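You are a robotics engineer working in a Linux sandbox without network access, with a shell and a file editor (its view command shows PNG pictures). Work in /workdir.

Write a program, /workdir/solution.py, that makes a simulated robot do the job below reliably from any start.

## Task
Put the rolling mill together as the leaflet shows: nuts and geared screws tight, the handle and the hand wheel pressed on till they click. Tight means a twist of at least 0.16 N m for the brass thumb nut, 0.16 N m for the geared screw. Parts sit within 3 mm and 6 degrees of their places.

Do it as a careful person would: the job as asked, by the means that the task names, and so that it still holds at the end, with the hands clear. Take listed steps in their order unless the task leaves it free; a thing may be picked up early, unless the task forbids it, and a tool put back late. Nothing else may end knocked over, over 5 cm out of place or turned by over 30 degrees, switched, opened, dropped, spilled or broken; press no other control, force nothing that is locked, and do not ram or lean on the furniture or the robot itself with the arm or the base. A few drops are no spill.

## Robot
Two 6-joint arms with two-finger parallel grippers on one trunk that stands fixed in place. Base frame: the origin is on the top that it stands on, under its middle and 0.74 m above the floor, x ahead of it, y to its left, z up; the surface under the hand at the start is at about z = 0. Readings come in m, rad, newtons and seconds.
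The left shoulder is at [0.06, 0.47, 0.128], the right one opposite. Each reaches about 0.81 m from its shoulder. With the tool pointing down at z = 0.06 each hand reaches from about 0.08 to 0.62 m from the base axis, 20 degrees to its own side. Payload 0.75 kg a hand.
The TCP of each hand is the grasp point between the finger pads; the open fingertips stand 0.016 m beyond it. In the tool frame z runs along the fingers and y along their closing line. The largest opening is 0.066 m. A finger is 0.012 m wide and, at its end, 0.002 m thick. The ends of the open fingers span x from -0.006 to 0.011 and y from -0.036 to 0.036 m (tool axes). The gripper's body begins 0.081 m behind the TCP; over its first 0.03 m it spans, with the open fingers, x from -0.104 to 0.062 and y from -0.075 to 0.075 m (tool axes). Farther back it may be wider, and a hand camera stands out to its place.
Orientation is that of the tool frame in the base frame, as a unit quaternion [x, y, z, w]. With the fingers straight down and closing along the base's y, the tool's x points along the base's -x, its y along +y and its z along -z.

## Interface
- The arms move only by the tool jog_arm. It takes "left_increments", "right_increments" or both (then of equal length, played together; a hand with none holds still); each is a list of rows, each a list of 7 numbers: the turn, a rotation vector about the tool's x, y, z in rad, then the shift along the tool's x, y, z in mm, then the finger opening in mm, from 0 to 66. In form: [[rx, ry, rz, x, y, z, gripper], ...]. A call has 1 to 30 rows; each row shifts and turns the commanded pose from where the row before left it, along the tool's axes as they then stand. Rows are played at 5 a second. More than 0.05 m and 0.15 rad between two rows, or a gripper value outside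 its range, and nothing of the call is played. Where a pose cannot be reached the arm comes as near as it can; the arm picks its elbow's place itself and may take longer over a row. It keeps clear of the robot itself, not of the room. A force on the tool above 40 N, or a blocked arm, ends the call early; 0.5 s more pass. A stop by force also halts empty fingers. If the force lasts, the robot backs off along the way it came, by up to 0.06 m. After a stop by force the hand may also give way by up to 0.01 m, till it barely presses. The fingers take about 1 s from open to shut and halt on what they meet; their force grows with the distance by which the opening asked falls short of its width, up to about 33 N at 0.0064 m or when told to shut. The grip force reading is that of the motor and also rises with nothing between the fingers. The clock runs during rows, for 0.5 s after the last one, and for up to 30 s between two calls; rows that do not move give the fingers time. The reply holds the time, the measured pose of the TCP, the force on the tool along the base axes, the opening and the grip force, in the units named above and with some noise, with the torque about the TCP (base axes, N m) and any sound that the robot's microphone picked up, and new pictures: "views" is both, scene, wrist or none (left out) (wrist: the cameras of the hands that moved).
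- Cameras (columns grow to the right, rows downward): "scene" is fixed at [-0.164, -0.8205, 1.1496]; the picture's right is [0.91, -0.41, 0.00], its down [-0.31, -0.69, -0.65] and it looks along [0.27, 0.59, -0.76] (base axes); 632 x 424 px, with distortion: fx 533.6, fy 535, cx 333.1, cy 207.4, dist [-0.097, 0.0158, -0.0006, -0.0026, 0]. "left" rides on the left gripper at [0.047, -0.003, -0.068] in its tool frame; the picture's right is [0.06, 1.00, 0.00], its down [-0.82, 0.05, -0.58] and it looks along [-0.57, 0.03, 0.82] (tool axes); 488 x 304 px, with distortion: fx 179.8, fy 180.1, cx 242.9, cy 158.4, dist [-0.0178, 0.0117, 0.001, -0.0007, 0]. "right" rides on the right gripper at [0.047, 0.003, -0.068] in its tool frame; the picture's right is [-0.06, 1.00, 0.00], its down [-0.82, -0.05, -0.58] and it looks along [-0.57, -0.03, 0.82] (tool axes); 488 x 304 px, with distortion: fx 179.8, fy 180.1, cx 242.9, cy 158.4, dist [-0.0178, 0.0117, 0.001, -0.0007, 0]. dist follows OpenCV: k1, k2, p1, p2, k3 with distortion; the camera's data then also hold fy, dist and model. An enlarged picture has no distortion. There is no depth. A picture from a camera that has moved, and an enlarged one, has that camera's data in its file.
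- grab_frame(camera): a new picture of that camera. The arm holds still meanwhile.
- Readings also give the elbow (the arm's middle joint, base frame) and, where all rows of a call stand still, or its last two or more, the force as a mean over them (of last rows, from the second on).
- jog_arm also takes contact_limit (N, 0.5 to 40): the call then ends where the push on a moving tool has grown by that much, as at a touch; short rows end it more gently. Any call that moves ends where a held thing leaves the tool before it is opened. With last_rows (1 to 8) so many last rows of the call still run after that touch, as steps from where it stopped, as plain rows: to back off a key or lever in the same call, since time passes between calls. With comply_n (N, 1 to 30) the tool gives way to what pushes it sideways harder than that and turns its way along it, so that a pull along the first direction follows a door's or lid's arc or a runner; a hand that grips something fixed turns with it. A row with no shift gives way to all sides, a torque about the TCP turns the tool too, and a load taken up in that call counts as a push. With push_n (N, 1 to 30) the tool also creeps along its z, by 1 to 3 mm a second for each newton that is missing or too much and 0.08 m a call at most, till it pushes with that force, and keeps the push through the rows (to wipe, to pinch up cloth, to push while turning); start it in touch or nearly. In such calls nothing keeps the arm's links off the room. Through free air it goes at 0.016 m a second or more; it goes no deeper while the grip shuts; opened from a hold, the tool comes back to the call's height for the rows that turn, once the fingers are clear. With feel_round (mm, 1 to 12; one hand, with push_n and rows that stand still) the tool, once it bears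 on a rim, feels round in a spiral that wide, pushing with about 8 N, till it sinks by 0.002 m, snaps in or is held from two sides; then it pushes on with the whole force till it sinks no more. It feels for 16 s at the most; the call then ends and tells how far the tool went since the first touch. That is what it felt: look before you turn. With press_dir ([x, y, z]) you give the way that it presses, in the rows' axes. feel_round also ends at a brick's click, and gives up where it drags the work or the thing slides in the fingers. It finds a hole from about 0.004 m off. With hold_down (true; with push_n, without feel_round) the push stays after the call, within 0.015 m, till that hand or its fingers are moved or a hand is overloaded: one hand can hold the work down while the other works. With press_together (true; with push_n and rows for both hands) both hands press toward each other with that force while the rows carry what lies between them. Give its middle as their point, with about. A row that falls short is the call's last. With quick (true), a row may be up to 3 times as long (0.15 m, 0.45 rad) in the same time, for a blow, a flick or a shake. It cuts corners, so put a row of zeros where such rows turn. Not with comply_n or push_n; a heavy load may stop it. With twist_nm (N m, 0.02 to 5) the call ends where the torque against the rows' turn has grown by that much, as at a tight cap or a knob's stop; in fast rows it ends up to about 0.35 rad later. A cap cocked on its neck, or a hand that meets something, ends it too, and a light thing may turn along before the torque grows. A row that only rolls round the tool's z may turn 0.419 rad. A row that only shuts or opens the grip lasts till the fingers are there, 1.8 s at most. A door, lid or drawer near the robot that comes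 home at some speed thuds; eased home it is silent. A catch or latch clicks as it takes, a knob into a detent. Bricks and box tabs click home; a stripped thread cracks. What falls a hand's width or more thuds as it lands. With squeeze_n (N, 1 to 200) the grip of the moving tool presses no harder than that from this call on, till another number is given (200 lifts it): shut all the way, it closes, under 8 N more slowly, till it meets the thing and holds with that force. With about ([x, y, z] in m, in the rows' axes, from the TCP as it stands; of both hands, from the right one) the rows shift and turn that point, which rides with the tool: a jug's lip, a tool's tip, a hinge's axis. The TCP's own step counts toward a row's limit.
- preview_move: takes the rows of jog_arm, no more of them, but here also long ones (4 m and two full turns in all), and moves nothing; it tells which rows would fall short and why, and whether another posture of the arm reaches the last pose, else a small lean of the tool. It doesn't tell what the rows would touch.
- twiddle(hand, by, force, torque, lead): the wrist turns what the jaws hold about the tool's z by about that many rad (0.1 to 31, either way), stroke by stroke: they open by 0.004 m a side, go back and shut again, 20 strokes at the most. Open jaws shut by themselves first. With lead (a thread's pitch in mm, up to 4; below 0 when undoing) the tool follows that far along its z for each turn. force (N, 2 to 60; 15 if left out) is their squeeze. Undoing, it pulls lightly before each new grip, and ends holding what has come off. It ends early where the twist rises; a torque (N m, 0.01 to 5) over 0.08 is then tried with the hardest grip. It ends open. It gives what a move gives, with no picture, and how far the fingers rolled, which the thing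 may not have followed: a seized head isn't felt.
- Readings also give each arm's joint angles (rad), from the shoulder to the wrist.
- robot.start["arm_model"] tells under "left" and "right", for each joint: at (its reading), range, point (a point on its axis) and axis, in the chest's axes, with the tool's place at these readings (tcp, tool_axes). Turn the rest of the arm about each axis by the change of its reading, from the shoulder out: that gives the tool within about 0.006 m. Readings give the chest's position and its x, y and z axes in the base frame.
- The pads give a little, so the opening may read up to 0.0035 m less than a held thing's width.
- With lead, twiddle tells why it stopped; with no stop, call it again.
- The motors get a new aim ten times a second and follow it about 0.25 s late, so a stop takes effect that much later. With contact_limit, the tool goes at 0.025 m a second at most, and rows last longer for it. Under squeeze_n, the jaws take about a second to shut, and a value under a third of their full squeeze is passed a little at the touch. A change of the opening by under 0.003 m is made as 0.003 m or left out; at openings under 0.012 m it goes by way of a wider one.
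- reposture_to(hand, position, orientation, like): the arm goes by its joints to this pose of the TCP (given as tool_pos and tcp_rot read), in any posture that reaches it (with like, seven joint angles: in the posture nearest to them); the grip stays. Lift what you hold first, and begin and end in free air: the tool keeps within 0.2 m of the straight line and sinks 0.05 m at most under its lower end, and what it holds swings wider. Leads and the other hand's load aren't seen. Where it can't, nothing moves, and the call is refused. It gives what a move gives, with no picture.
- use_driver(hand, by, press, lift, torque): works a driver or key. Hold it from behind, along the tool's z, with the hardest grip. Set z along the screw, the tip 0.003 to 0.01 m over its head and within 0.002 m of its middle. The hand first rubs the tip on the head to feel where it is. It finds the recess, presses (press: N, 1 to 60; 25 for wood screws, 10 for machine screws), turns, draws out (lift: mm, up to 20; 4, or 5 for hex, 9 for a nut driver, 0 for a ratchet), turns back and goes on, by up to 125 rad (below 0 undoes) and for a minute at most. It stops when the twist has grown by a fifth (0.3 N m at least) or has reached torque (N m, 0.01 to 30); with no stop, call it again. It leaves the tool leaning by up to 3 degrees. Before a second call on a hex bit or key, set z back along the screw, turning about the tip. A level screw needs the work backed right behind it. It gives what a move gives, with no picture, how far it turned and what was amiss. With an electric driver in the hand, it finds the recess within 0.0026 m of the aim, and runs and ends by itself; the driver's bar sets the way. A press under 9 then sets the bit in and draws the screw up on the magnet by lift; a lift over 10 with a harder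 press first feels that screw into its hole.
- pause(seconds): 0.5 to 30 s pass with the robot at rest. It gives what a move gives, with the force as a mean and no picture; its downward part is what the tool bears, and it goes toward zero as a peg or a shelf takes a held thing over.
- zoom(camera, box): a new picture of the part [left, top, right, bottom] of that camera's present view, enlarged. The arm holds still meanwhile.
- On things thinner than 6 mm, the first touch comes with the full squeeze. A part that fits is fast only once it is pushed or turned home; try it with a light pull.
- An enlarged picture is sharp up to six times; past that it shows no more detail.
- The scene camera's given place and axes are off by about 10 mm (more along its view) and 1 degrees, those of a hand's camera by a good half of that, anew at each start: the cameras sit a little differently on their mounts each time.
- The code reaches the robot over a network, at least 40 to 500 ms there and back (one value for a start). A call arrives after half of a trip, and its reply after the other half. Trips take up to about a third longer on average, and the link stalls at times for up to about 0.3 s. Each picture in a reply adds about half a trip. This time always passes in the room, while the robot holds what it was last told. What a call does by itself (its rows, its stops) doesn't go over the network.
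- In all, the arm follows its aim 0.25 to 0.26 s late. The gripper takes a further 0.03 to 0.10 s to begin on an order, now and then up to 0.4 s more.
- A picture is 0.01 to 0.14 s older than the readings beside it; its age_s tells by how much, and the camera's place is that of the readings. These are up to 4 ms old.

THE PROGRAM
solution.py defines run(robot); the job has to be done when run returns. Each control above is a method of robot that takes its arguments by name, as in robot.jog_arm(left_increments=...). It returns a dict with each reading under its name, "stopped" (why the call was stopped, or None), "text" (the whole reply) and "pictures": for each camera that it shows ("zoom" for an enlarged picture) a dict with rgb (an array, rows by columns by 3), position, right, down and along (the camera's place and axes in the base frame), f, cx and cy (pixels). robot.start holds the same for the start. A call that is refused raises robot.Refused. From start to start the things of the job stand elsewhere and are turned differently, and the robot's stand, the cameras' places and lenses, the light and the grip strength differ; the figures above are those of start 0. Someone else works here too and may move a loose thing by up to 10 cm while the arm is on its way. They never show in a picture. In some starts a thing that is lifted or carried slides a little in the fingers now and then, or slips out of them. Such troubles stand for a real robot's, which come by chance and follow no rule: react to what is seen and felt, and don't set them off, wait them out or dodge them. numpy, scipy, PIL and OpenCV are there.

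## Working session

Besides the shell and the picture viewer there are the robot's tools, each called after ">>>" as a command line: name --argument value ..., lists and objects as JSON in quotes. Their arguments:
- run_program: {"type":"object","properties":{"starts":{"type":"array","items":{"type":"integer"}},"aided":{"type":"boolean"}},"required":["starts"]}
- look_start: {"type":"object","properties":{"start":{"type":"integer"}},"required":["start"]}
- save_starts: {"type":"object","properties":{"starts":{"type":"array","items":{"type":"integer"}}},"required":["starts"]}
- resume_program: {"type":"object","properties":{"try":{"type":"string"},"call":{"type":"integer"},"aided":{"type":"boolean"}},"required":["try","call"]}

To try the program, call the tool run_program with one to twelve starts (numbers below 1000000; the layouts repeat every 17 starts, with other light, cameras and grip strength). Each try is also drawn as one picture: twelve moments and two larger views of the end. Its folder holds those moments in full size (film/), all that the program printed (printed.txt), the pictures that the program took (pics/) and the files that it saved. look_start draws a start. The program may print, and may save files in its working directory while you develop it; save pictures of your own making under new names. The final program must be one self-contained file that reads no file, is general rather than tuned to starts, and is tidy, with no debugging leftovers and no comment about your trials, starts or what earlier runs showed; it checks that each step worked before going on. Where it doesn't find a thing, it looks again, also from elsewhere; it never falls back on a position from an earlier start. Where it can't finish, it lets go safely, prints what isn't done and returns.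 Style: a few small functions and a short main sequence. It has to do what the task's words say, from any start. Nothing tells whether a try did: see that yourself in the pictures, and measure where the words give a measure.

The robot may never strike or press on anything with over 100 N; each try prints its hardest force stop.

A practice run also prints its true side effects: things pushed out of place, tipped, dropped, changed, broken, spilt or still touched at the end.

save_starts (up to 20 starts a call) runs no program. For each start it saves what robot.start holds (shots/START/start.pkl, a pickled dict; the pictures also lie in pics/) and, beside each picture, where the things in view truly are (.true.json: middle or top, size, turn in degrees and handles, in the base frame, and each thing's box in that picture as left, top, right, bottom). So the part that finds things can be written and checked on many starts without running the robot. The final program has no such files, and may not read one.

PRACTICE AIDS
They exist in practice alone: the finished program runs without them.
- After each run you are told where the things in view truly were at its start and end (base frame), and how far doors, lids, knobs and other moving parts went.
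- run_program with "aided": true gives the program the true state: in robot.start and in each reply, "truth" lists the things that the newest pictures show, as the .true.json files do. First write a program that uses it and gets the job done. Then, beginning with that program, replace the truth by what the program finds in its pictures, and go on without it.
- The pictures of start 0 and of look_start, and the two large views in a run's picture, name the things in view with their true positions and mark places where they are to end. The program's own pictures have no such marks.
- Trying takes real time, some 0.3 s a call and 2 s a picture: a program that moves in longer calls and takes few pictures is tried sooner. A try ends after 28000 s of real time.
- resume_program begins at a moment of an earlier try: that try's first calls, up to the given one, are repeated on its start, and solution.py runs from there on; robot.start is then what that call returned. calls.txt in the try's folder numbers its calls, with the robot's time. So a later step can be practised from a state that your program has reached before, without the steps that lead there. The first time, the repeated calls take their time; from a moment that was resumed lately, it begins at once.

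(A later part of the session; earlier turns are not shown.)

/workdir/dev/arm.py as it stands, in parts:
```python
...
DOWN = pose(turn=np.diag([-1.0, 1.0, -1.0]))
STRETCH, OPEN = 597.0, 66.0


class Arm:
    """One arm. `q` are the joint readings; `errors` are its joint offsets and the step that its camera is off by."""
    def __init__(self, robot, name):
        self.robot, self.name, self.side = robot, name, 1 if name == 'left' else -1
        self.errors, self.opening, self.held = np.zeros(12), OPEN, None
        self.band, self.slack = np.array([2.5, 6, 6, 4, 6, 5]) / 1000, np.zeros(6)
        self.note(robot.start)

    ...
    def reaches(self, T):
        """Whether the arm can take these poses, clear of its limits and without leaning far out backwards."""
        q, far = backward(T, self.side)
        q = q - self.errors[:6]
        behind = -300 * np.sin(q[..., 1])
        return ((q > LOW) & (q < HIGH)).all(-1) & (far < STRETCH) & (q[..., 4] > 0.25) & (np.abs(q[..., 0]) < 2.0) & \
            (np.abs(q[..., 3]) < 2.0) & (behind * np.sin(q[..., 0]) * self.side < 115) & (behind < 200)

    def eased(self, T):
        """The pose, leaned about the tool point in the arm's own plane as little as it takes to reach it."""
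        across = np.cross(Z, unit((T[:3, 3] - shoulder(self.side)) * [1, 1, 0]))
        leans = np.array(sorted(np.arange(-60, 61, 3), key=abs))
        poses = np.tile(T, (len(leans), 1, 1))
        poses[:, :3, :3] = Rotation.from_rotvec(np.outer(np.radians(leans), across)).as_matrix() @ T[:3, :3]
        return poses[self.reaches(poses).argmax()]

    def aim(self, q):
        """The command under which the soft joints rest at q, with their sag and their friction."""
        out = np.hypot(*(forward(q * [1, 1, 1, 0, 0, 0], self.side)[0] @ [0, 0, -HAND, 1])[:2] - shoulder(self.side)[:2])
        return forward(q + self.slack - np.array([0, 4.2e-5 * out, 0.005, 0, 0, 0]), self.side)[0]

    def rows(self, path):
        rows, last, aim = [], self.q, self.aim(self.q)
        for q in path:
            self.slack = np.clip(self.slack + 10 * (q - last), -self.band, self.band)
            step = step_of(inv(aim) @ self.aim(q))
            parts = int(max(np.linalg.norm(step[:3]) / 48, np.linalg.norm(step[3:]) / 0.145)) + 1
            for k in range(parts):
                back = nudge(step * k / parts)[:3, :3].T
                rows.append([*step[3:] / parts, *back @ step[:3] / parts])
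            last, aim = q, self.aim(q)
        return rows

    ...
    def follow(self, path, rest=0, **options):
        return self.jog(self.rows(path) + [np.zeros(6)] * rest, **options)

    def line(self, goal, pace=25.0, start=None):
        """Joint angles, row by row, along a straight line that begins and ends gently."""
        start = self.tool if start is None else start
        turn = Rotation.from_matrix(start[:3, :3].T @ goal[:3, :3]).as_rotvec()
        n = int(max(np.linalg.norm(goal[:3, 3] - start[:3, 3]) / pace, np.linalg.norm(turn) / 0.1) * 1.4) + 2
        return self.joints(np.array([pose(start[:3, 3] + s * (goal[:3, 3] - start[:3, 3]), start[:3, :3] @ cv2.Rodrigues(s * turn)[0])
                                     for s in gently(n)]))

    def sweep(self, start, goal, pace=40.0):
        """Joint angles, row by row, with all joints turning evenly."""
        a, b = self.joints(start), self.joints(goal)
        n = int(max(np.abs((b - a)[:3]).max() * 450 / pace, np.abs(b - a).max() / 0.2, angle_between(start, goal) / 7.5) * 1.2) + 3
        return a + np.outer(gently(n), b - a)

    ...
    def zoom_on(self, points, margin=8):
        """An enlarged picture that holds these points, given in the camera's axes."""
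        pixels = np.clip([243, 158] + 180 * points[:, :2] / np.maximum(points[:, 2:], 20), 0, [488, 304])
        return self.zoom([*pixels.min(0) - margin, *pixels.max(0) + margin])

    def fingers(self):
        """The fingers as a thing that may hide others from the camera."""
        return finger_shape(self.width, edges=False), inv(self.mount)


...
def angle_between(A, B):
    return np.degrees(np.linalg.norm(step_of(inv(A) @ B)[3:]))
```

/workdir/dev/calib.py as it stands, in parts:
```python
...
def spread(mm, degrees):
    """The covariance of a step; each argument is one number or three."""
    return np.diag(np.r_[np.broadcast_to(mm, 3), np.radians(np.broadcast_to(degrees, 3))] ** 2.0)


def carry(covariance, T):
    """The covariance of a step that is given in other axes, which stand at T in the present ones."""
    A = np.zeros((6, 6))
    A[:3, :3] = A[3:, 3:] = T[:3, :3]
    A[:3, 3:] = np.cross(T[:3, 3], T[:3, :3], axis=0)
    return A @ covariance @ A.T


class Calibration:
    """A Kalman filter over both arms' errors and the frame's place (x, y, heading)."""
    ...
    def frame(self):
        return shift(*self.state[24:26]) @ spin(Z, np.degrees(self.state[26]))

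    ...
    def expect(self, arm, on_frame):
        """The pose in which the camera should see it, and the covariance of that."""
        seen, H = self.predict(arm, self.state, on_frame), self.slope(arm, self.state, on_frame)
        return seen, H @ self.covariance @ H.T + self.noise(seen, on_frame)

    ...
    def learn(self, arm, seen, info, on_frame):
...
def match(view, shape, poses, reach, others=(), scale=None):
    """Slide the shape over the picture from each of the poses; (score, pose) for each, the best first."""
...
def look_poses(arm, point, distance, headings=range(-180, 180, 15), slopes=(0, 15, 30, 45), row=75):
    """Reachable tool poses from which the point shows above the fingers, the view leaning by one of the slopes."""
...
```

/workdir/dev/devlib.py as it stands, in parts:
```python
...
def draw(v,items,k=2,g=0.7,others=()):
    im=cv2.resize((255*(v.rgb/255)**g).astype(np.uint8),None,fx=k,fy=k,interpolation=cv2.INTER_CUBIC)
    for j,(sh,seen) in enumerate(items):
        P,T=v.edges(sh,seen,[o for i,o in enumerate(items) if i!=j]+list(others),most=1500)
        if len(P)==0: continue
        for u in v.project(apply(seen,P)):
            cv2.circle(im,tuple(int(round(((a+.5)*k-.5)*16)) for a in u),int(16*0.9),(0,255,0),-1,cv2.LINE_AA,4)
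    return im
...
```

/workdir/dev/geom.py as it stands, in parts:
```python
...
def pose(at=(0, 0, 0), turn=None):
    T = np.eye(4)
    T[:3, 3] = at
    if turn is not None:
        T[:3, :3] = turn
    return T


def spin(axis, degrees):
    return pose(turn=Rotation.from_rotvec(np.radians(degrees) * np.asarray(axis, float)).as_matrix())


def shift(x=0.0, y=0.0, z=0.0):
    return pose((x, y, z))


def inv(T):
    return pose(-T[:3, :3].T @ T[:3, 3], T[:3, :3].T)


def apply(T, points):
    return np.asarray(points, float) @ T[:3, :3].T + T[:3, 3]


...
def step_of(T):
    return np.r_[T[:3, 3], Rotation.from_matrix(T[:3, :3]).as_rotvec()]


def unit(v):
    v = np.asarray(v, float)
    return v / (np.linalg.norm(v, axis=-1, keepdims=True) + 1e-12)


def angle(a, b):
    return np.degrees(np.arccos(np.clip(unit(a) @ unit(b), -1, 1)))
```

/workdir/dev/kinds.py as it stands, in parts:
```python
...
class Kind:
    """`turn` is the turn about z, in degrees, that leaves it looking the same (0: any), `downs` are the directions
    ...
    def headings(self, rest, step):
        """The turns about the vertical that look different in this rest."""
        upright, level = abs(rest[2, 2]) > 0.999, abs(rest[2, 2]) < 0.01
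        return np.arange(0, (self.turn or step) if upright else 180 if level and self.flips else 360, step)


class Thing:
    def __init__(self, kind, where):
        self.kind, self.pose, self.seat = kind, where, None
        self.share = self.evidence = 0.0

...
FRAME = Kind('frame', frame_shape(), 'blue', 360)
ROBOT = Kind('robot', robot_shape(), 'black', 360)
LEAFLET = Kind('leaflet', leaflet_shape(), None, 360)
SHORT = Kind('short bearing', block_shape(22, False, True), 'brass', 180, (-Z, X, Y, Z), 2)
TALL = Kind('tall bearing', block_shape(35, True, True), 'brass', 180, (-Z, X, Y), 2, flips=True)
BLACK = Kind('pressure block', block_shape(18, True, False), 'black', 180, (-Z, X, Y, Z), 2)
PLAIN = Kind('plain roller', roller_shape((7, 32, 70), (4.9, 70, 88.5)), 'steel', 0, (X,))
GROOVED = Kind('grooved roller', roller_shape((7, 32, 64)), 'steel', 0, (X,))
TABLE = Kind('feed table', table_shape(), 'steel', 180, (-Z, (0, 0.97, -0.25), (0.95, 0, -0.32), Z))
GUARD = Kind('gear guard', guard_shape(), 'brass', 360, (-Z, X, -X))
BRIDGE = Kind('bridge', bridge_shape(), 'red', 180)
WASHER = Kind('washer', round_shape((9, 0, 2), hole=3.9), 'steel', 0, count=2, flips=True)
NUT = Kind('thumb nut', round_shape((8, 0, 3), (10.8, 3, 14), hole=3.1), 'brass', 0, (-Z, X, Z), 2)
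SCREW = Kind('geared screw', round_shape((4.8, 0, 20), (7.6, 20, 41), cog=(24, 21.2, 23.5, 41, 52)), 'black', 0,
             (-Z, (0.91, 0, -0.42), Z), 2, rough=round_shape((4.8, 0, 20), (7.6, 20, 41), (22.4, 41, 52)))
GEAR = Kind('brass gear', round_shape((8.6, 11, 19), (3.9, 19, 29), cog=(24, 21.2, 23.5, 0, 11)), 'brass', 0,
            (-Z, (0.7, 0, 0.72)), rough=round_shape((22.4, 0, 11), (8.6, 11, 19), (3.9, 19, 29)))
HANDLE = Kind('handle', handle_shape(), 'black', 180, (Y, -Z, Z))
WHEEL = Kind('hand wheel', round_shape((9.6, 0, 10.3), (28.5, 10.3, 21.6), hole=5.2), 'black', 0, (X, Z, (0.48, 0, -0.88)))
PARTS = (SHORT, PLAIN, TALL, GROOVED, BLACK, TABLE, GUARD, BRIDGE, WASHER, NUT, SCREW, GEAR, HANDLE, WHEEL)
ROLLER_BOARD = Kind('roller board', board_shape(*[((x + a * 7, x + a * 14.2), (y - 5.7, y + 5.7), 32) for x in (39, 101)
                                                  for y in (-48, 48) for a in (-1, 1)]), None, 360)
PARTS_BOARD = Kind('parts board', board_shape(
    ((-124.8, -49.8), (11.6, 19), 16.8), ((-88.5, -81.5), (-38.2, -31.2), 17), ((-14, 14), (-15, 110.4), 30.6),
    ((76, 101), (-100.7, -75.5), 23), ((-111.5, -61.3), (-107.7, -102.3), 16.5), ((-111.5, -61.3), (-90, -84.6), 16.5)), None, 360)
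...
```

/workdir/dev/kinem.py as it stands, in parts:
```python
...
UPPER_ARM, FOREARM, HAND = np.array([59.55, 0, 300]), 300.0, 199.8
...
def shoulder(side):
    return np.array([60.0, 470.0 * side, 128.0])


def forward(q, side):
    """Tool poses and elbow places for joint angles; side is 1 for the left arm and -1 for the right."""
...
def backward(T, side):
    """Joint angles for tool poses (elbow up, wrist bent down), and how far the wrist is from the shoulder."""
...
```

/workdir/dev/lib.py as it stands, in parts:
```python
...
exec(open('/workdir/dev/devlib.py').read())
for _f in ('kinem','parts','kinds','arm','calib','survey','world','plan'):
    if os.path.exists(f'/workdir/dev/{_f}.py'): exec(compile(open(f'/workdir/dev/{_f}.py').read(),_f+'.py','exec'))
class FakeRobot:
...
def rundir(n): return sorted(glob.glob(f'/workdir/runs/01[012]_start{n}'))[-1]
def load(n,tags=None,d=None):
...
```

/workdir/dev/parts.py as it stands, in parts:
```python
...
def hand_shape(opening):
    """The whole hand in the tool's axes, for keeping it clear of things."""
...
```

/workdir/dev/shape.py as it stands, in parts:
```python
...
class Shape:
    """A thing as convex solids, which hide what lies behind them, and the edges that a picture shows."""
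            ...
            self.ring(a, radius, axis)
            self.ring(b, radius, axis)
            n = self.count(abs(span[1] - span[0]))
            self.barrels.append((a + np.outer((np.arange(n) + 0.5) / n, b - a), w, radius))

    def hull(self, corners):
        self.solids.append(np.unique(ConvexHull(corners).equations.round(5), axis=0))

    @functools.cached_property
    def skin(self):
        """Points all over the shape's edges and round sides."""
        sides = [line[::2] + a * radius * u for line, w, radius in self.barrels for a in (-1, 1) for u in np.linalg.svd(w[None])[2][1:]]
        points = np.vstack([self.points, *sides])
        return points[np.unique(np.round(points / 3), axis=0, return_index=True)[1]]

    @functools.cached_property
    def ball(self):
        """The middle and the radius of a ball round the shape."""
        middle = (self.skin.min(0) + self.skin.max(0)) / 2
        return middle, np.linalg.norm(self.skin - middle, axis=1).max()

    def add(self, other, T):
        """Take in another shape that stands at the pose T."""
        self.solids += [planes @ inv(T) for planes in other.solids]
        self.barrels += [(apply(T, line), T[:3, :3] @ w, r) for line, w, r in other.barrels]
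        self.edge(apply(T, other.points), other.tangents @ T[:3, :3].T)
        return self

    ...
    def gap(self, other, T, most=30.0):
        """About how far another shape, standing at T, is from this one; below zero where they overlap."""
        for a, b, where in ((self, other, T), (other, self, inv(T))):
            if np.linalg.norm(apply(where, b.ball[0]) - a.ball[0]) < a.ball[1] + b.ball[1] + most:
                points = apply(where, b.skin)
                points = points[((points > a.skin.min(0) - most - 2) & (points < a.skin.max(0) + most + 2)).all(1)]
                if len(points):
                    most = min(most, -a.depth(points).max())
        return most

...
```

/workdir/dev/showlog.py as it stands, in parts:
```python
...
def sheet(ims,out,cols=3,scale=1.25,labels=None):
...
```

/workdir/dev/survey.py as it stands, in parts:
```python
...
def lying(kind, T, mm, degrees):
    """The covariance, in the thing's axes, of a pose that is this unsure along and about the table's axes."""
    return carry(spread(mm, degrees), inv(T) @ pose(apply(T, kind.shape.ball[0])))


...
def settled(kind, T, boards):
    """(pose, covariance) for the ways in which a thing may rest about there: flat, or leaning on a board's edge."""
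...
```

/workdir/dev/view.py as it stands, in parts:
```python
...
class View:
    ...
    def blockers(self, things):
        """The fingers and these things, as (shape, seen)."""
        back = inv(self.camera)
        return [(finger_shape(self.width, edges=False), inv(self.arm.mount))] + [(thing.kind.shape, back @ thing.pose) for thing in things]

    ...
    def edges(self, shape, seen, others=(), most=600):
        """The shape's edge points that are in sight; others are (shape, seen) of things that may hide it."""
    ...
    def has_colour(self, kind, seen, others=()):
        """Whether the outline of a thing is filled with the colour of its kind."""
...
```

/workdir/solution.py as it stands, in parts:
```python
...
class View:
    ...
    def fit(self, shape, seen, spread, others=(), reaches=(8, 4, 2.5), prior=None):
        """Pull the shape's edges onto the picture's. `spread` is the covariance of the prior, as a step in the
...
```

```bash
cd /workdir/dev; cp kinds.py /tmp/kinds_old.py; cat > grasp.py <<'E'
# ---------------------------------------------------------------- ways to hold a part

# where the fingers pinch: the point, the closing line, the width there and how far the fingertips go past the point
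PINCHES = {
    SHORT: [((0, 0, 12), X, 29.2, 3), ((11.5, 0, 11), Y, 44, 4)],
    TALL: [((0, 0, 24), X, 29.2, 3), ((11.5, 0, 17.5), Y, 44, 4)],
    BLACK: [((0, 0, 12.5), X, 29.2, 3), ((11.5, 0, 9), Y, 44, 4)],
    PLAIN: [((0, 0, -6), X, 32, 6)],
    GROOVED: [((0, 0, -8), X, 32, 6)],
    TABLE: [((0, 0, 60), X, 53.6, 3), ((0, 9, 60), X, 53.6, 3), ((0, 0, 35), Y, 16, 4), ((0, 0, 35), X, 16, 4)],
    GUARD: [((0, 0, 90), Y, 44, 4), ((0, 0, 55), Y, 44, 4)],
    BRIDGE: [((0, 0, 20), X, 16.1, 6), ((0, 0, 20), Y, 16.1, 6)],
    WASHER: [((0, 0, 1), X, 18, 2.5)],
    NUT: [((0, 0, 9.5), X, 21.6, 5)],
    SCREW: [((0, 0, 46.5), X, 46.6, 5.5)],
    GEAR: [((0, 0, 17), X, 17.2, 3.5), ((0, 0, 5.5), X, 46.6, 3)],
    HANDLE: [((0, 0, 5.5), X, 17, 4), ((0, 0, 19), Y, 17, 5), ((17, 0, 19), Z, 11.8, 3.5), ((-17, 0, 19), Z, 11.8, 3.5)],
    WHEEL: [((0, 0, 16), X, 57, 5)]}


class Grasp:
    """`tool` is the tool's pose in the part's axes; `slant` is the angle between the fingers and the part's axis."""

    def __init__(self, kind, pinch, rank, degrees, sign):
        point, closing, self.width, bite = pinch
        start = -Z if closing[2] == 0 else Y
        way = spin(closing, degrees)[:3, :3] @ start
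        self.kind, self.slant = kind, angle(way, -Z)
        self.tool = pose(point, np.c_[np.cross(sign * closing, way), sign * closing, way]) @ shift(-2.5, 0, bite - 16)
        self.cost = 0.3 * rank

    @functools.cached_property
    def possible(self):
        return hand_shape(round(self.width + 3)).gap(self.kind.shape, inv(self.tool), 2) > 0.3


@functools.lru_cache(None)
def grasps(kind):
    return [Grasp(kind, pinch, rank, degrees, sign) for rank, pinch in enumerate(PINCHES[kind])
            for degrees in np.arange(-180, 180, 7.5) for sign in ((1, -1) if kind.turn else (1,))]


@functools.lru_cache(None)
def symmetries(kind):
    turned = [spin(Z, degrees) for degrees in range(0, 360, kind.turn or 10)]
    middle = pose(kind.shape.ball[0] * Z)
    return np.array(turned + [T @ middle @ spin(X, 180) @ inv(middle) for T in turned if kind.flips])


class Place:
    """A pose at which a part is taken or let go. It leaves along `way`, must be reached at all these `heights`
    along it, and may be let go as far as `drop` above it."""

    def __init__(self, cell, thing, where, way=Z, heights=(0, 35), drop=0, slant=180):
        self.cell, self.thing, self.way, self.heights, self.drop = cell, thing, way, heights, drop
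        self.pose, self.grasps, self.checked = where, grasps(thing.kind), {}
        self.tools = where @ symmetries(thing.kind) @ np.array([grasp.tool for grasp in self.grasps])[:, None]
        able = (self.tools[..., 2, 2] < 0.15) & np.array([grasp.slant <= slant for grasp in self.grasps])[:, None]
        able &= (self.tools[..., 2, :] @ HAND_CORNERS.T).min(-1) > 4
        self.costs = {arm: np.full(able.shape, np.inf) for arm in cell.arms}
        for arm in cell.arms:
            self.costs[arm][able] = np.max([arm.effort(pose(way * h) @ self.tools[able]) for h in heights], axis=0)

    def option(self, arm, g):
        """The cheapest free way to use a grasp here: (cost, tool pose, opening, height of letting go), or None."""
        if (arm, g) not in self.checked:
            self.checked[arm, g], costs = None, self.costs[arm][g]
            found = [self.free(self.tools[g, s], self.grasps[g], costs[s]) for s in np.argsort(costs)[:18:max(1, len(costs) // 12)]
                     if costs[s] < np.inf and self.grasps[g].possible]
            self.checked[arm, g] = min((each for each in found if each), key=lambda each: each[0], default=None)
        return self.checked[arm, g]

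    def free(self, tool, grasp, cost):
        for height, play in itertools.product(np.arange(0, self.drop + 1, 2), (16, 8)):
            opening = min(grasp.width + play, OPEN)
            room = self.cell.room(pose(self.way * height) @ tool, opening, skip=self.thing, most=8)
            if room > 1.5 and all(self.cell.room(pose(self.way * h) @ tool, opening, skip=self.thing, most=8) > 2.5
                                  for h in (height + 15, height + 30, self.heights[-1])):
                return cost + (8 - room) / 6 + height / 8 + (16 - play) / 16, tool, opening, height
        return None


def direct(source, target, arms, limit=np.inf):
    """The cheapest way to carry a part straight from one place to another: (cost, arm, grasp, option, option)."""
    best = (limit,)
    bounds = [(source.costs[arm][g].min() + target.costs[arm][g].min() + grasp.cost, n, g)
              for n, arm in enumerate(arms) for g, grasp in enumerate(source.grasps)]
    for bound, n, g in sorted(bounds):
        if bound >= best[0] - 0.3:
            break
        put = target.option(arms[n], g)
        take = put and source.option(arms[n], g)
        if take and take[0] + put[0] + source.grasps[g].cost < best[0]:
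            best = (take[0] + put[0] + source.grasps[g].cost, arms[n], source.grasps[g], take, put)
    return best if best[0] < limit else None


E
python3 - <<'E'
s=open('arm.py').read()
s=s.replace("np.array([2.5, 6, 6, 4, 6, 5]) / 1000","np.array([2.7, 9.5, 6.2, 2.7, 3, 3.2]) / 1000")
a=s.index('        out = np.hypot('); b=s.index('    def rows(')
s=s[:a]+'''        T, elbow = forward(q, self.side)
        wrist, elbow = T[:3, 3] - HAND * T[:3, 2] - shoulder(self.side), elbow - shoulder(self.side)
        out = unit(wrist * [1, 1, 0]) * 1e-6
        return forward(q + self.slack - [0, (30 * wrist + 24 * elbow) @ out, 29 * (wrist - elbow) @ out, 0, 0, 0], self.side)[0]

'''+s[b:]
s=s.replace('''    def eased(self, T):''','''    def effort(self, T):
        """A cost of these poses: for leaning, for stretching and for twisting the wrist."""
        q, far = backward(T, self.side)
        cost = (np.arccos(np.clip(-T[..., 2, 2], -1, 1)) / 0.6) ** 2 + (np.maximum(far - 570, 0) / 25) ** 2 + (q[..., 5] / 2.6) ** 4
        return np.where(self.reaches(T), cost + 0.3 * q[..., 3] ** 2, np.inf)

    def eased(self, T):''')
s=s.replace('''    def sweep(self''','''    def go(self, goal, within=2.0, tries=2, pace=25.0, **options):
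        """Move in a straight line, and again while the arm rests too far off; gives the reason of a stop."""
        for _ in range(tries):
            stopped = self.follow(self.line(goal, pace), rest=1, **options)
            if stopped or self.off(goal) < within:
                break
        return stopped

    def off(self, goal):
        step = step_of(inv(goal) @ self.tool)
        return np.linalg.norm(step * [1, 1, 0.5, 40, 40, 40])

    def sweep(self''')
s=s.replace("STRETCH, OPEN = 597.0, 66.0","STRETCH, OPEN = 597.0, 66.0\nHAND_CORNERS = np.array([[x, y, z, 1] for x, z, reach in ((-104, -92, 22), (62, -55, 13), (-25, -81, 75), (25, -81, 75), (0, -260, 45))\n                         for y in (-reach, reach)], float)")
open('arm.py','w').write(s)
s=open('shape.py').read()
s=s.replace('''    @functools.cached_property
    def ball(self):
        """The middle and the radius of a ball round the shape."""
        middle = (self.skin.min(0) + self.skin.max(0)) / 2
''','''    @functools.cached_property
    def bounds(self):
        return np.array([self.skin.min(0), self.skin.max(0)])

    @functools.cached_property
    def ball(self):
        """The middle and the radius of a ball round the shape."""
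        middle = self.bounds.mean(0)
''')
s=s.replace("a.skin.min(0) - most - 2","a.bounds[0] - most - 2").replace("a.skin.max(0) + most + 2","a.bounds[1] + most + 2")
open('shape.py','w').write(s)
E
cat /tmp/t3.out
```

```text
0 45 s lacking [] [] weak []
1 26 s lacking [] ['MISS gear guard [277. 423.]'] weak [('geared screw', 0.49)]
2 31 s lacking ['thumb nut', 'brass gear'] ['tall bearing t0 as short bearing t0', 'short bearing t0 as tall bearing t0'] weak [('tall bearing', 0.47)]
3 25 s lacking ['geared screw', 'handle'] ['MISS pressure block [199. 338.]', 'MISS pressure block [470.  32.]'] weak [('brass gear', 0.49), ('pressure block', 0.45)]
4 24 s lacking [] [] weak []
5 27 s lacking [] ['MISS feed table [ 228. -381.]'] weak [('feed table', 0.46)]
6 27 s lacking [] ['tall bearing t13 as short bearing t12', 'MISS pressure block [ 35. 139.]', 'short bearing t0 as tall bearing t0'] weak [('plain roller', 0.48), ('tall bearing', 0.48), ('pressure block', 0.47)]
```

```bash
cd /workdir/dev; cat > sight.py <<'E'
# ---------------------------------------------------------------- close looks

def track(view, kind, seen, covariance, others, reach):
    """Fit a thing that should show at about `seen`, give or take `reach` mm: (pose, information, share of edges met)."""
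    pixels = view.f * reach / np.linalg.norm(apply(seen, kind.look.ball[0]))
    poses = [seen @ spin(Z, phase) for phase in ((-5, 0, 5) if kind.cog else (0,))]
    starts = poses + [start for _, start in match(view, kind.look, poses, min(pixels, 120), others)[:2]]
    got, info, share = max((view.fit(kind.look, start, covariance, others, (10, 6, 4, 2.5), unspun(kind, start, seen, True))
                            for start in starts), key=lambda fit: fit[2])
    return unspun(kind, got, seen), info, share


def unspun(kind, T, like, back=False):
    """A round thing's pose T, turned about its axis to match another pose; with `back`, that one turned to match T."""
    R = inv(T) @ like
    turn = 0 if kind.turn else np.degrees(np.arctan2(R[1, 0] - R[0, 1], R[0, 0] + R[1, 1]))
    return like @ spin(Z, -turn) if back else T @ spin(Z, turn)


def recognise(view, kinds, middle, hiding, boards, reach=22.0):
    """The best account of what lies about `middle`, over these kinds and all the ways in which they may rest."""
    camera, others, things = view.camera, view.blockers(hiding), []
    for kind in kinds:
        for usual, rest in zip([1, 0, 0, 0], kind.rests):
            ways = [settled(kind, shift(*middle[:2]) @ spin(Z, heading) @ rest, boards)[0][0] for heading in kind.headings(rest, 12)]
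            pixels = view.f * reach / np.linalg.norm(middle - camera[:3, 3])
            for _, seen in match(view, kind.rough, [inv(camera) @ T for T in ways], pixels, others)[:3 if usual else 2]:
                wanted, ray = apply(ways[0], kind.shape.ball[0]), apply(camera @ seen, kind.shape.ball[0]) - camera[:3, 3]
                T = shift(*camera[:3, 3] + ray * (wanted[2] - camera[2, 3]) / ray[2] - wanted) @ nearest(ways, camera @ seen)
                for T, covariance in settled(kind, T, boards):
                    if view.has_colour(kind, inv(camera) @ T, others):
                        things.append(appraise(view, kind, T, covariance + lying(kind, T, (1, 1, 2.5), (1, 1, 4)), others))
                        things[-1].evidence *= 1 if usual else 0.85
    return max(things, key=lambda thing: thing.evidence, default=None)


def nearest(poses, T):
    return min(poses, key=lambda each: angle_between(each, T))


def appraise(view, kind, T, covariance, others):
    seen, _, share = view.fit(kind.look, inv(view.camera) @ T, covariance, others, (14, 9, 6, 4, 2.5))
    thing = Thing(kind, view.camera @ seen)
    thing.share, thing.evidence = share, (share - 0.3) * (len(view.edges(kind.look, seen, others, 5000)[0]) * kind.look.pitch) ** 0.35
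    return thing


E
cat > world.py <<'E'
# ---------------------------------------------------------------- the work place

class Cell:
    """The arms and what is known of the things. `mill` is the frame together with the parts that are seated in it."""

    def __init__(self, robot):
        self.arms = [Arm(robot, 'left'), Arm(robot, 'right')]
        self.calibration = Calibration(self.arms)
        self.things, self.boards, self.frame, self.mill = [Thing(ROBOT, np.eye(4))], [], None, FRAME

    def place_mill(self, where):
        self.frame.pose = where
        for thing in self.things:
            if thing.seat is not None:
                thing.pose = where @ thing.seat

    def rebuild_mill(self):
        shape = Shape(2.0).add(FRAME.shape, np.eye(4))
        for thing in self.things:
            if thing.seat is not None:
                shape.add(thing.kind.rough, thing.seat)
        self.mill = Kind('mill', shape, None, 360)

    def loose(self):
        """The things that are neither part of the mill nor in a hand."""
        return [thing for thing in self.things if thing.seat is None and thing.grip is None and thing is not self.frame]

    def near(self, point, skip=None, reach=60.0):
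        """The things that may hide something at this point."""
        return [thing for thing in self.things if thing is not skip and thing.grip is None and thing.kind is not ROBOT and
                np.linalg.norm(thing.middle - point) < thing.kind.shape.ball[1] + reach]

    def room(self, tool, opening, skip=None, most=25.0, load=None):
        """How far the hand and its load stay from the table and from all things."""
        for shape, T in [(hand_shape(round(opening)), tool)] + ([(load.kind.shape, tool @ load.grip)] if load else []):
            low, back = (shape.skin @ T[2, :3]).min() + T[2, 3], inv(T)
            most = min(most, low)
            for thing in self.things:
                if thing is not skip and thing.grip is None and thing.middle[2] + thing.kind.shape.ball[1] + most > low:
                    most = shape.gap(thing.kind.shape, back @ thing.pose, most)
        return most

    def route(self, arm, goal, level):
        """A way to the goal at this height, and by how much it comes too near to anything."""
        stations = [arm.tool] + [arm.eased(shift(z=level - T[2, 3]) @ T) for T in (arm.tool, goal) if T[2, 3] < level - 10] + [goal]
        path = np.vstack([arm.sweep(a, b) for a, b in zip(stations, stations[1:])])
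        tools = np.vstack([[arm.tool], forward(path + arm.errors[:6], arm.side)[0]])
        rooms = np.array([self.room(T, arm.width if arm.held else arm.opening, load=arm.held) for T in tools])
        needs = [rooms[k] - 2 + 0.25 * np.linalg.norm(tools[:, :3, 3] - tools[k, :3, 3], axis=1) for k in (0, -1)]
        return path, (np.minimum(np.minimum(*needs), 22) - rooms).max()

    def travel(self, arm, goal):
        """Go to a pose in free air, over whatever stands between, with the other arm out of the way."""
        for other in self.arms:
            if other is not arm and not other.parked:
                self.park(other)
        self.fly(arm, goal)

    def fly(self, arm, goal):
        far, best = np.linalg.norm(goal[:2, 3] - arm.tool[:2, 3]) > 60, (None, np.inf)
        for level in (130 * far, 180, 220, 260, 300, 350):
            best = min(best, self.route(arm, goal, level), key=lambda each: each[1])
            if best[1] <= 0:
                break
        arm.parked = False
        return arm.follow(best[0], rest=1)

    def park(self, arm):
        self.fly(arm, look_poses(arm, (260, 400 * arm.side, 0), 365, headings=(0,), slopes=(0, -10, 10))[0])
        arm.parked = True

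    def picture(self, arm, things, margin=8.0):
        """An enlarged picture of these things, with a margin in mm."""
        points = np.vstack([apply(inv(arm.camera) @ thing.pose, thing.kind.shape.skin) for thing in things])
        return arm.zoom_on(points, 3 + 180 * margin / points[:, 2].mean())

    def hand(self, arm):
        """What the hand hides from its camera."""
        return [arm.fingers()] + ([(arm.held.kind.shape, inv(arm.mount) @ arm.held.grip)] if arm.held else [])

    def see_mill(self, arm, view):
        """Measure where the mill stands as this arm sees it from here; whether it was found."""
        seen, covariance = self.calibration.expect(arm, True)
        got, info, share = track(view, self.mill, seen, covariance + spread((1.5, 1.5, 1), (0.3, 0.3, 0.6)), self.hand(arm), 10)
        if share > 0.4:
            if not arm.held:
                self.calibration.learn(arm, got, info, True)
            self.place_mill(arm.camera @ got)
        return share > 0.4

    def see_load(self, arm, view):
        """Measure how the part sits in the fingers; whether it is there."""
        thing, tool = arm.held, inv(arm.mount)
        covariance = carry(spread((2.5, 0.5, 2.5), (2, 6, 2)), inv(thing.grip) @ shift(2.5, 0, 12))
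        seen, _, thing.share = track(view, thing.kind, tool @ thing.grip, covariance, [arm.fingers()], 7)
        if thing.share > 0.4:
            thing.grip = arm.mount @ seen
        return thing.share > 0.4

    def see_part(self, arm, thing, view, mm=3.0, degrees=3.0):
        """Measure a part that should be within a few `mm` of where it is known to be; whether it is there."""
        others = self.hand(arm) + view.blockers(self.near(thing.middle, thing))[1:]
        seen, _, thing.share = track(view, thing.kind, inv(arm.camera) @ thing.pose, lying(thing.kind, thing.pose, mm, degrees), others, 3 * mm)
        if thing.share > 0.42:
            thing.pose = arm.camera @ seen
        return thing.share > 0.42


E
python3 - <<'E'
s=open('kinds.py').read()
s=s.replace("self.kind, self.pose, self.seat = kind, where, None","self.kind, self.pose, self.seat, self.grip = kind, where, None, None")
open('kinds.py','w').write(s)
s=open('arm.py').read()
s=s.replace("self.errors, self.opening, self.held = np.zeros(12), OPEN, None","self.errors, self.opening, self.held, self.parked = np.zeros(12), OPEN, None, False")
open('arm.py','w').write(s)
s=open('lib.py').read()
s=s.replace("'survey','world','plan'","'survey','sight','grasp','world','steps','plan'")
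open('lib.py','w').write(s)
E
cat > steps.py <<'E'
# ---------------------------------------------------------------- the leaflet

class Step:
    """A part and its seat in the frame's axes. It comes in along `way`, meets its first narrow place `entry` mm
    before the seat, and may be let go `drop` mm before it. `host` is the kind of part that it goes onto."""

    def __init__(self, kind, seat, entry, drop=0, host=None, way=Z):
        self.kind, self.seat, self.entry, self.drop, self.host, self.way = kind, seat, entry, drop, host, way
        self.thing = None


ENDS, LYING = (-1, 1), spin(Y, 90)
STEPS = [*[Step(SHORT, shift(48 * a, 0, 32.5), 84.3, drop=16) for a in ENDS],
         Step(PLAIN, shift(z=54.5) @ LYING, 17),
         *[Step(TALL, shift(48 * a, 0, 54.5), 62.3, drop=6) for a in ENDS],
         Step(GROOVED, shift(z=89.5) @ LYING, 17),
         *[Step(BLACK, shift(48 * a, 0, 89.5), 27.3, drop=12) for a in ENDS],
         Step(TABLE, shift(0, -42.2, 13), 13.6),
         Step(GUARD, shift(-75, 0, 13), 13),
         Step(BRIDGE, shift(z=116.8), 29),
         *[Step(WASHER, shift(48 * a, 26 * a, 126.7), 19, drop=8) for a in ENDS],
         *[Step(NUT, shift(48 * a, 26 * a, 128.7), 17) for a in ENDS],
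         *[Step(SCREW, shift(48 * a, 0, 107.5), 19, host=BRIDGE) for a in ENDS],
         Step(GEAR, shift(z=148.6), 10, host=BRIDGE),
         Step(HANDLE, shift(z=167.6), 11, drop=8, host=GEAR),
         Step(WHEEL, shift(70, 0, 54.5) @ LYING, 18.5, host=PLAIN, way=X)]


E
cat > tp.py <<'E'
from lib import *
KK={k.name:k for k in PARTS+(FRAME,LEAFLET,ROLLER_BOARD,PARTS_BOARD)}
def mkcell(n):
    c=Cell(FakeRobot(n)); W=pickle.load(open(f'/workdir/dev/world{n}.pkl','rb'))
    T=[Thing(KK[a],b) for a,b,_ in W]; c.things+=T; c.frame=T[0]; c.boards=T[1:3]
    st=pickle.load(open(rundir(n)+'/extra.pkl','rb'))['state']; c.arms[0].errors=st[:12]; c.arms[1].errors=st[12:24]
    return c
if __name__=='__main__':
  for n in map(int,sys.argv[1:]):
    c=mkcell(n); print('start',n,c.frame.pose[:2,3])
    for s in STEPS:
        t=time.time(); th=[x for x in c.loose() if x.kind is s.kind]
        if not th: continue
        th=th[0]; F=c.frame.pose
        tg=Place(c,th,F@s.seat,F[:3,:3]@s.way,(0,s.entry+8),s.drop); p=direct(Place(c,th,th.pose),tg,c.arms)
        can=[a.name for a in c.arms if any(tg.option(a,g) for g in np.argsort(tg.costs[a].min(1))[:25])]
        print(f'  {s.kind.name:15s}',th.middle.round(),can,p and f'{p[1].name} cost {p[0]:.1f} w {p[2].width} slant {p[2].slant:.0f} tilt {angle(p[3][1][:3,2],-Z):.0f}/{angle(p[4][1][:3,2],-Z):.0f} open {p[3][2]:.0f}/{p[4][2]:.0f} drop {p[4][3]}',f'{time.time()-t:.1f}s')
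        th.seat=s.seat; c.place_mill(F)
E
OMP_NUM_THREADS=1 python3 tp.py 0 4; cat /tmp/t3.out | tail -8
```

```text
start 0 [278.63  49.07]
  short bearing   [148. 169.  11.] ['left'] left cost 1.3 w 29.2 slant 8 tilt 7/8 open 45/45 drop 0 1.5s
  short bearing   [184. 520.  11.] ['left'] None 2.3s
  plain roller    [380. 306.  32.] ['left'] left cost 0.6 w 32 slant 90 tilt 0/0 open 48/48 drop 0 0.2s
  tall bearing    [405. 108.  17.] ['left'] left cost 0.7 w 29.2 slant 8 tilt 8/8 open 45/45 drop 0 0.6s
  tall bearing    [423. -38.  17.] ['left'] left cost 4.8 w 29.2 slant 38 tilt 38/38 open 45/45 drop 0 1.5s
  grooved roller  [442. 319.  32.] ['left'] left cost 0.0 w 32 slant 90 tilt 0/0 open 48/48 drop 0 0.1s
  pressure block  [140. 228.   9.] ['left'] left cost 2.1 w 29.2 slant 0 tilt 0/0 open 45/45 drop 10 1.8s
  pressure block  [519. 305.   9.] ['left'] left cost 2.0 w 29.2 slant 0 tilt 0/0 open 45/45 drop 10 2.0s
  feed table      [ 372. -426.   33.] ['left'] None 0.1s
  gear guard      [273. 414.  57.] ['left'] left cost 0.4 w 44 slant 0 tilt 0/0 open 60/60 drop 0 0.0s
  bridge          [ 431. -156.   29.] ['left', 'right'] right cost 2.8 w 16.1 slant 30 tilt 30/30 open 32/32 drop 0 0.1s
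  washer          [ 280. -196.   18.] ['left'] left cost 6.9 w 18 slant 135 tilt 45/45 open 34/34 drop 8 1.3s
  washer          [ 238. -196.   18.] ['left', 'right'] right cost 3.8 w 18 slant 15 tilt 15/15 open 34/34 drop 4 1.3s
  thumb nut       [395.  19.   7.] ['left', 'right'] left cost 1.0 w 21.6 slant 0 tilt 0/0 open 38/38 drop 0 0.6s
  thumb nut       [ 275. -238.   16.] ['left', 'right'] right cost 1.8 w 21.6 slant 15 tilt 15/15 open 38/38 drop 0 0.3s
  geared screw    [ 346. -203.   37.] ['left', 'right'] left cost 4.8 w 46.6 slant 45 tilt 45/45 open 63/63 drop 0 0.2s
  geared screw    [ 402. -267.   35.] ['left', 'right'] right cost 0.6 w 46.6 slant 15 tilt 15/15 open 63/63 drop 0 0.1s
  brass gear      [ 140. -235.   14.] ['left', 'right'] right cost 2.1 w 17.2 slant 30 tilt 30/30 open 33/33 drop 0 0.1s
  handle          [175.  -0.   9.] ['left', 'right'] left cost 10.9 w 17 slant 97 tilt 8/97 open 33/33 drop 0 1.0s
  hand wheel      [ 259. -302.   37.] ['left', 'right'] right cost 1.0 w 57 slant 75 tilt 15/25 open 66/66 drop 0 0.4s
start 4 [316.99 -12.76]
  short bearing   [187.   4.  11.] ['left'] left cost 1.1 w 29.2 slant 8 tilt 8/8 open 45/45 drop 0 1.3s
  short bearing   [436. -23.  11.] ['left', 'right'] None 1.4s
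  plain roller    [382. 252.  32.] ['left'] left cost 0.6 w 32 slant 90 tilt 0/0 open 48/48 drop 0 0.3s
  tall bearing    [105.  26.  17.] ['left'] left cost 0.8 w 29.2 slant 8 tilt 8/8 open 45/45 drop 0 1.1s
  tall bearing    [522. 282.  18.] ['right'] left cost 3.6 w 29.2 slant 30 tilt 30/30 open 45/45 drop 0 0.8s
  grooved roller  [444. 264.  32.] ['left', 'right'] left cost 0.1 w 32 slant 90 tilt 0/0 open 48/48 drop 0 0.1s
  pressure block  [459.  71.   9.] ['left'] left cost 2.2 w 29.2 slant 8 tilt 7/8 open 45/45 drop 10 2.0s
  pressure block  [201. 478.   9.] ['left', 'right'] left cost 4.9 w 29.2 slant 30 tilt 30/30 open 45/45 drop 10 1.1s
  feed table      [ 575. -307.   33.] ['left'] None 0.2s
  gear guard      [274. 361.  58.] ['left'] left cost 0.3 w 44 slant 0 tilt 0/0 open 60/60 drop 0 0.1s
  bridge          [ 427. -227.   29.] ['left', 'right'] right cost 0.8 w 16.1 slant 15 tilt 15/15 open 32/32 drop 0 0.0s
  washer          [ 276. -267.   18.] ['left', 'right'] right cost 3.3 w 18 slant 23 tilt 23/23 open 34/34 drop 6 0.6s
  washer          [ 234. -268.   18.] ['left', 'right'] right cost 2.0 w 18 slant 172 tilt 8/8 open 34/34 drop 4 1.2s
  thumb nut       [ 424. -101.    7.] ['left', 'right'] right cost 2.5 w 21.6 slant 23 tilt 22/23 open 38/38 drop 0 0.3s
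  thumb nut       [ 405. -501.    7.] ['left', 'right'] right cost 1.2 w 21.6 slant 8 tilt 7/8 open 38/38 drop 0 0.4s
  geared screw    [ 342. -275.   37.] ['left', 'right'] right cost 1.5 w 46.6 slant 30 tilt 30/30 open 63/63 drop 0 0.1s
  geared screw    [ 245. -461.   26.] ['left', 'right'] right cost 0.3 w 46.6 slant 0 tilt 0/0 open 63/63 drop 0 0.1s
  brass gear      [ 117. -236.   15.] ['left', 'right'] right cost 0.4 w 17.2 slant 15 tilt 15/15 open 33/33 drop 0 0.1s
  handle          [ 334. -454.    9.] ['left', 'right'] right cost 11.1 w 11.8 slant 90 tilt 8/90 open 28/20 drop 0 0.2s
  hand wheel      [ 256. -374.   37.] ['right'] right cost 1.0 w 57 slant 75 tilt 15/25 open 66/66 drop 0 0.7s
1 26 s lacking [] ['MISS gear guard [277. 423.]'] weak [('geared screw', 0.49)]
2 31 s lacking ['thumb nut', 'brass gear'] ['tall bearing t0 as short bearing t0', 'short bearing t0 as tall bearing t0'] weak [('tall bearing', 0.47)]
3 25 s lacking ['geared screw', 'handle'] ['MISS pressure block [199. 338.]', 'MISS pressure block [470.  32.]'] weak [('brass gear', 0.49), ('pressure block', 0.45)]
4 24 s lacking [] [] weak []
5 27 s lacking [] ['MISS feed table [ 228. -381.]'] weak [('feed table', 0.46)]
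6 27 s lacking [] ['tall bearing t13 as short bearing t12', 'MISS pressure block [ 35. 139.]', 'short bearing t0 as tall bearing t0'] weak [('plain roller', 0.48), ('tall bearing', 0.48), ('pressure block', 0.47)]
7 52 s lacking [] [] weak []
8 40 s lacking ['pressure block'] ['MISS pressure block [129. 173.]', 'brass gear t12 as brass gear t0'] weak [('brass gear', 0.44)]
```

```bash
cd /workdir/dev; cat > /tmp/d.py <<'E'
import sys; sys.path.insert(0,'/workdir/dev')
from tp import *
c=mkcell(0); th=[x for x in c.loose() if x.kind is SHORT][1]; p=Place(c,th,th.pose); a=c.arms[0]
print(th.pose.round(2))
for g,gr in enumerate(p.grasps):
    if gr.width<30 and gr.slant<50:
        T=p.tools[g]; q,far=backward(T,1)
        print(g,round(gr.slant),p.costs[a][g],p.option(a,g) and round(p.option(a,g)[0],1),q[0],q[1],[round(c.room(t,45,skip=th)) for t in T])
E
python3 /tmp/d.py
```

```text
[[  0.91  -0.41  -0.   184.4 ]
 [  0.41   0.91   0.   520.15]
 [ -0.    -0.     1.     0.09]
 [  0.     0.     0.     1.  ]]
36 45 [3.13 3.13] None [-1.24 -0.01  2.66  0.55  1.18 -2.79] [ 0.43  0.    2.64 -0.52  1.19  2.8 ] [-4, -14]
37 45 [1.81 1.79] None [-1.25  0.01  2.66  0.54  1.17  0.34] [ 0.45  0.02  2.63 -0.52  1.18 -0.33] [-4, -17]
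38 38 [2.4  2.41] None [-1.16 -0.14  2.7   0.52  1.12 -2.68] [ 0.36 -0.12  2.68 -0.5   1.13  2.69] [-3, -2]
39 38 [1.27 1.26] None [-1.18 -0.12  2.69  0.52  1.11  0.45] [ 0.37 -0.1   2.67 -0.49  1.12 -0.43] [-3, -8]
40 30 [1.74 1.76] None [-1.06 -0.26  2.73  0.48  1.05 -2.53] [ 0.26 -0.24  2.71 -0.46  1.06  2.56] [-4, -2]
41 30 [0.84 0.82] None [-1.08 -0.24  2.73  0.47  1.04  0.59] [ 0.28 -0.22  2.71 -0.45  1.05 -0.56] [-3, -8]
42 23 [1.15 1.18] None [-0.93 -0.36  2.76  0.41  0.99 -2.35] [ 0.14 -0.34  2.74 -0.4   1.    2.39] [-6, -5]
43 23 [0.49 0.48] None [-0.95 -0.34  2.75  0.41  0.98  0.76] [ 0.16 -0.33  2.74 -0.39  0.99 -0.73] [-5, -8]
44 15 [0.66 0.7 ] None [-0.76 -0.44  2.77  0.31  0.93 -2.12] [-0.02 -0.43  2.76 -0.3   0.93  2.17] [-7, -7]
45 15 [0.24 0.23] None [-0.79 -0.43  2.77  0.31  0.92  0.99] [ 0.01 -0.42  2.76 -0.3   0.93 -0.95] [-7, -7]
46 8 [0.31 0.34] None [-0.57 -0.5   2.78  0.17  0.88 -1.84] [-0.2  -0.49  2.78 -0.16  0.89  1.89] [-7, -7]
47 8 [0.12 0.11] None [-0.61 -0.49  2.78  0.17  0.88  1.27] [-0.16 -0.48  2.78 -0.16  0.89 -1.21] [-7, -7]
48 0 [0.12 0.14] None [-0.37 -0.51  2.78  0.    0.87 -1.52] [-0.4  -0.51  2.78  0.    0.87  1.58] [-7, -8]
49 0 [0.14 0.12] None [-0.4  -0.51  2.78  0.    0.87  1.58] [-0.37 -0.51  2.78  0.    0.87 -1.52] [-8, -7]
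50 8 [0.11 0.12] None [-0.16 -0.48  2.78 -0.16  0.89 -1.21] [-0.61 -0.49  2.78  0.17  0.88  1.27] [-7, -7]
51 8 [0.34 0.31] None [-0.2  -0.49  2.78 -0.16  0.89  1.89] [-0.57 -0.5   2.78  0.17  0.88 -1.84] [-7, -7]
52 15 [0.23 0.24] None [ 0.01 -0.42  2.76 -0.3   0.93 -0.95] [-0.79 -0.43  2.77  0.31  0.92  0.99] [-7, -7]
53 15 [0.7  0.66] None [-0.02 -0.43  2.76 -0.3   0.93  2.17] [-0.76 -0.44  2.77  0.31  0.93 -2.12] [-7, -7]
54 23 [0.48 0.49] None [ 0.16 -0.33  2.74 -0.39  0.99 -0.73] [-0.95 -0.34  2.75  0.41  0.98  0.76] [-8, -5]
55 23 [1.18 1.15] None [ 0.14 -0.34  2.74 -0.4   1.    2.39] [-0.93 -0.36  2.76  0.41  0.99 -2.35] [-5, -6]
56 30 [0.82 0.84] None [ 0.28 -0.22  2.71 -0.45  1.05 -0.56] [-1.08 -0.24  2.73  0.47  1.04  0.59] [-8, -3]
57 30 [1.76 1.74] None [ 0.26 -0.24  2.71 -0.46  1.06  2.56] [-1.06 -0.26  2.73  0.48  1.05 -2.53] [-2, -4]
58 38 [1.26 1.27] None [ 0.37 -0.1   2.67 -0.49  1.12 -0.43] [-1.18 -0.12  2.69  0.52  1.11  0.45] [-8, -3]
59 38 [2.41 2.4 ] None [ 0.36 -0.12  2.68 -0.5   1.13  2.69] [-1.16 -0.14  2.7   0.52  1.12 -2.68] [-2, -3]
60 45 [1.79 1.81] None [ 0.45  0.02  2.63 -0.52  1.18 -0.33] [-1.25  0.01  2.66  0.54  1.17  0.34] [-17, -4]
61 45 [3.13 3.13] None [ 0.43  0.    2.64 -0.52  1.19  2.8 ] [-1.24 -0.01  2.66  0.55  1.18 -2.79] [-14, -4]
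```

```bash
cd /workdir/dev; cat > /tmp/d.py <<'E'
import sys; sys.path.insert(0,'/workdir/dev')
from tp import *
c=mkcell(0); V,F=load(0,['survey'])
ims=[draw(v,[(ROBOT.shape,inv(v.camera))],1.6,.5) for v in (V[0],V[6])]
V,F=load(4,['survey'])
ims+=[draw(v,[(ROBOT.shape,inv(v.camera))],1.6,.5) for v in (V[0],V[4])]
sheet(ims,'../pics/m.png',2,1)
E
python3 /tmp/d.py
```

```text
(no output)
```

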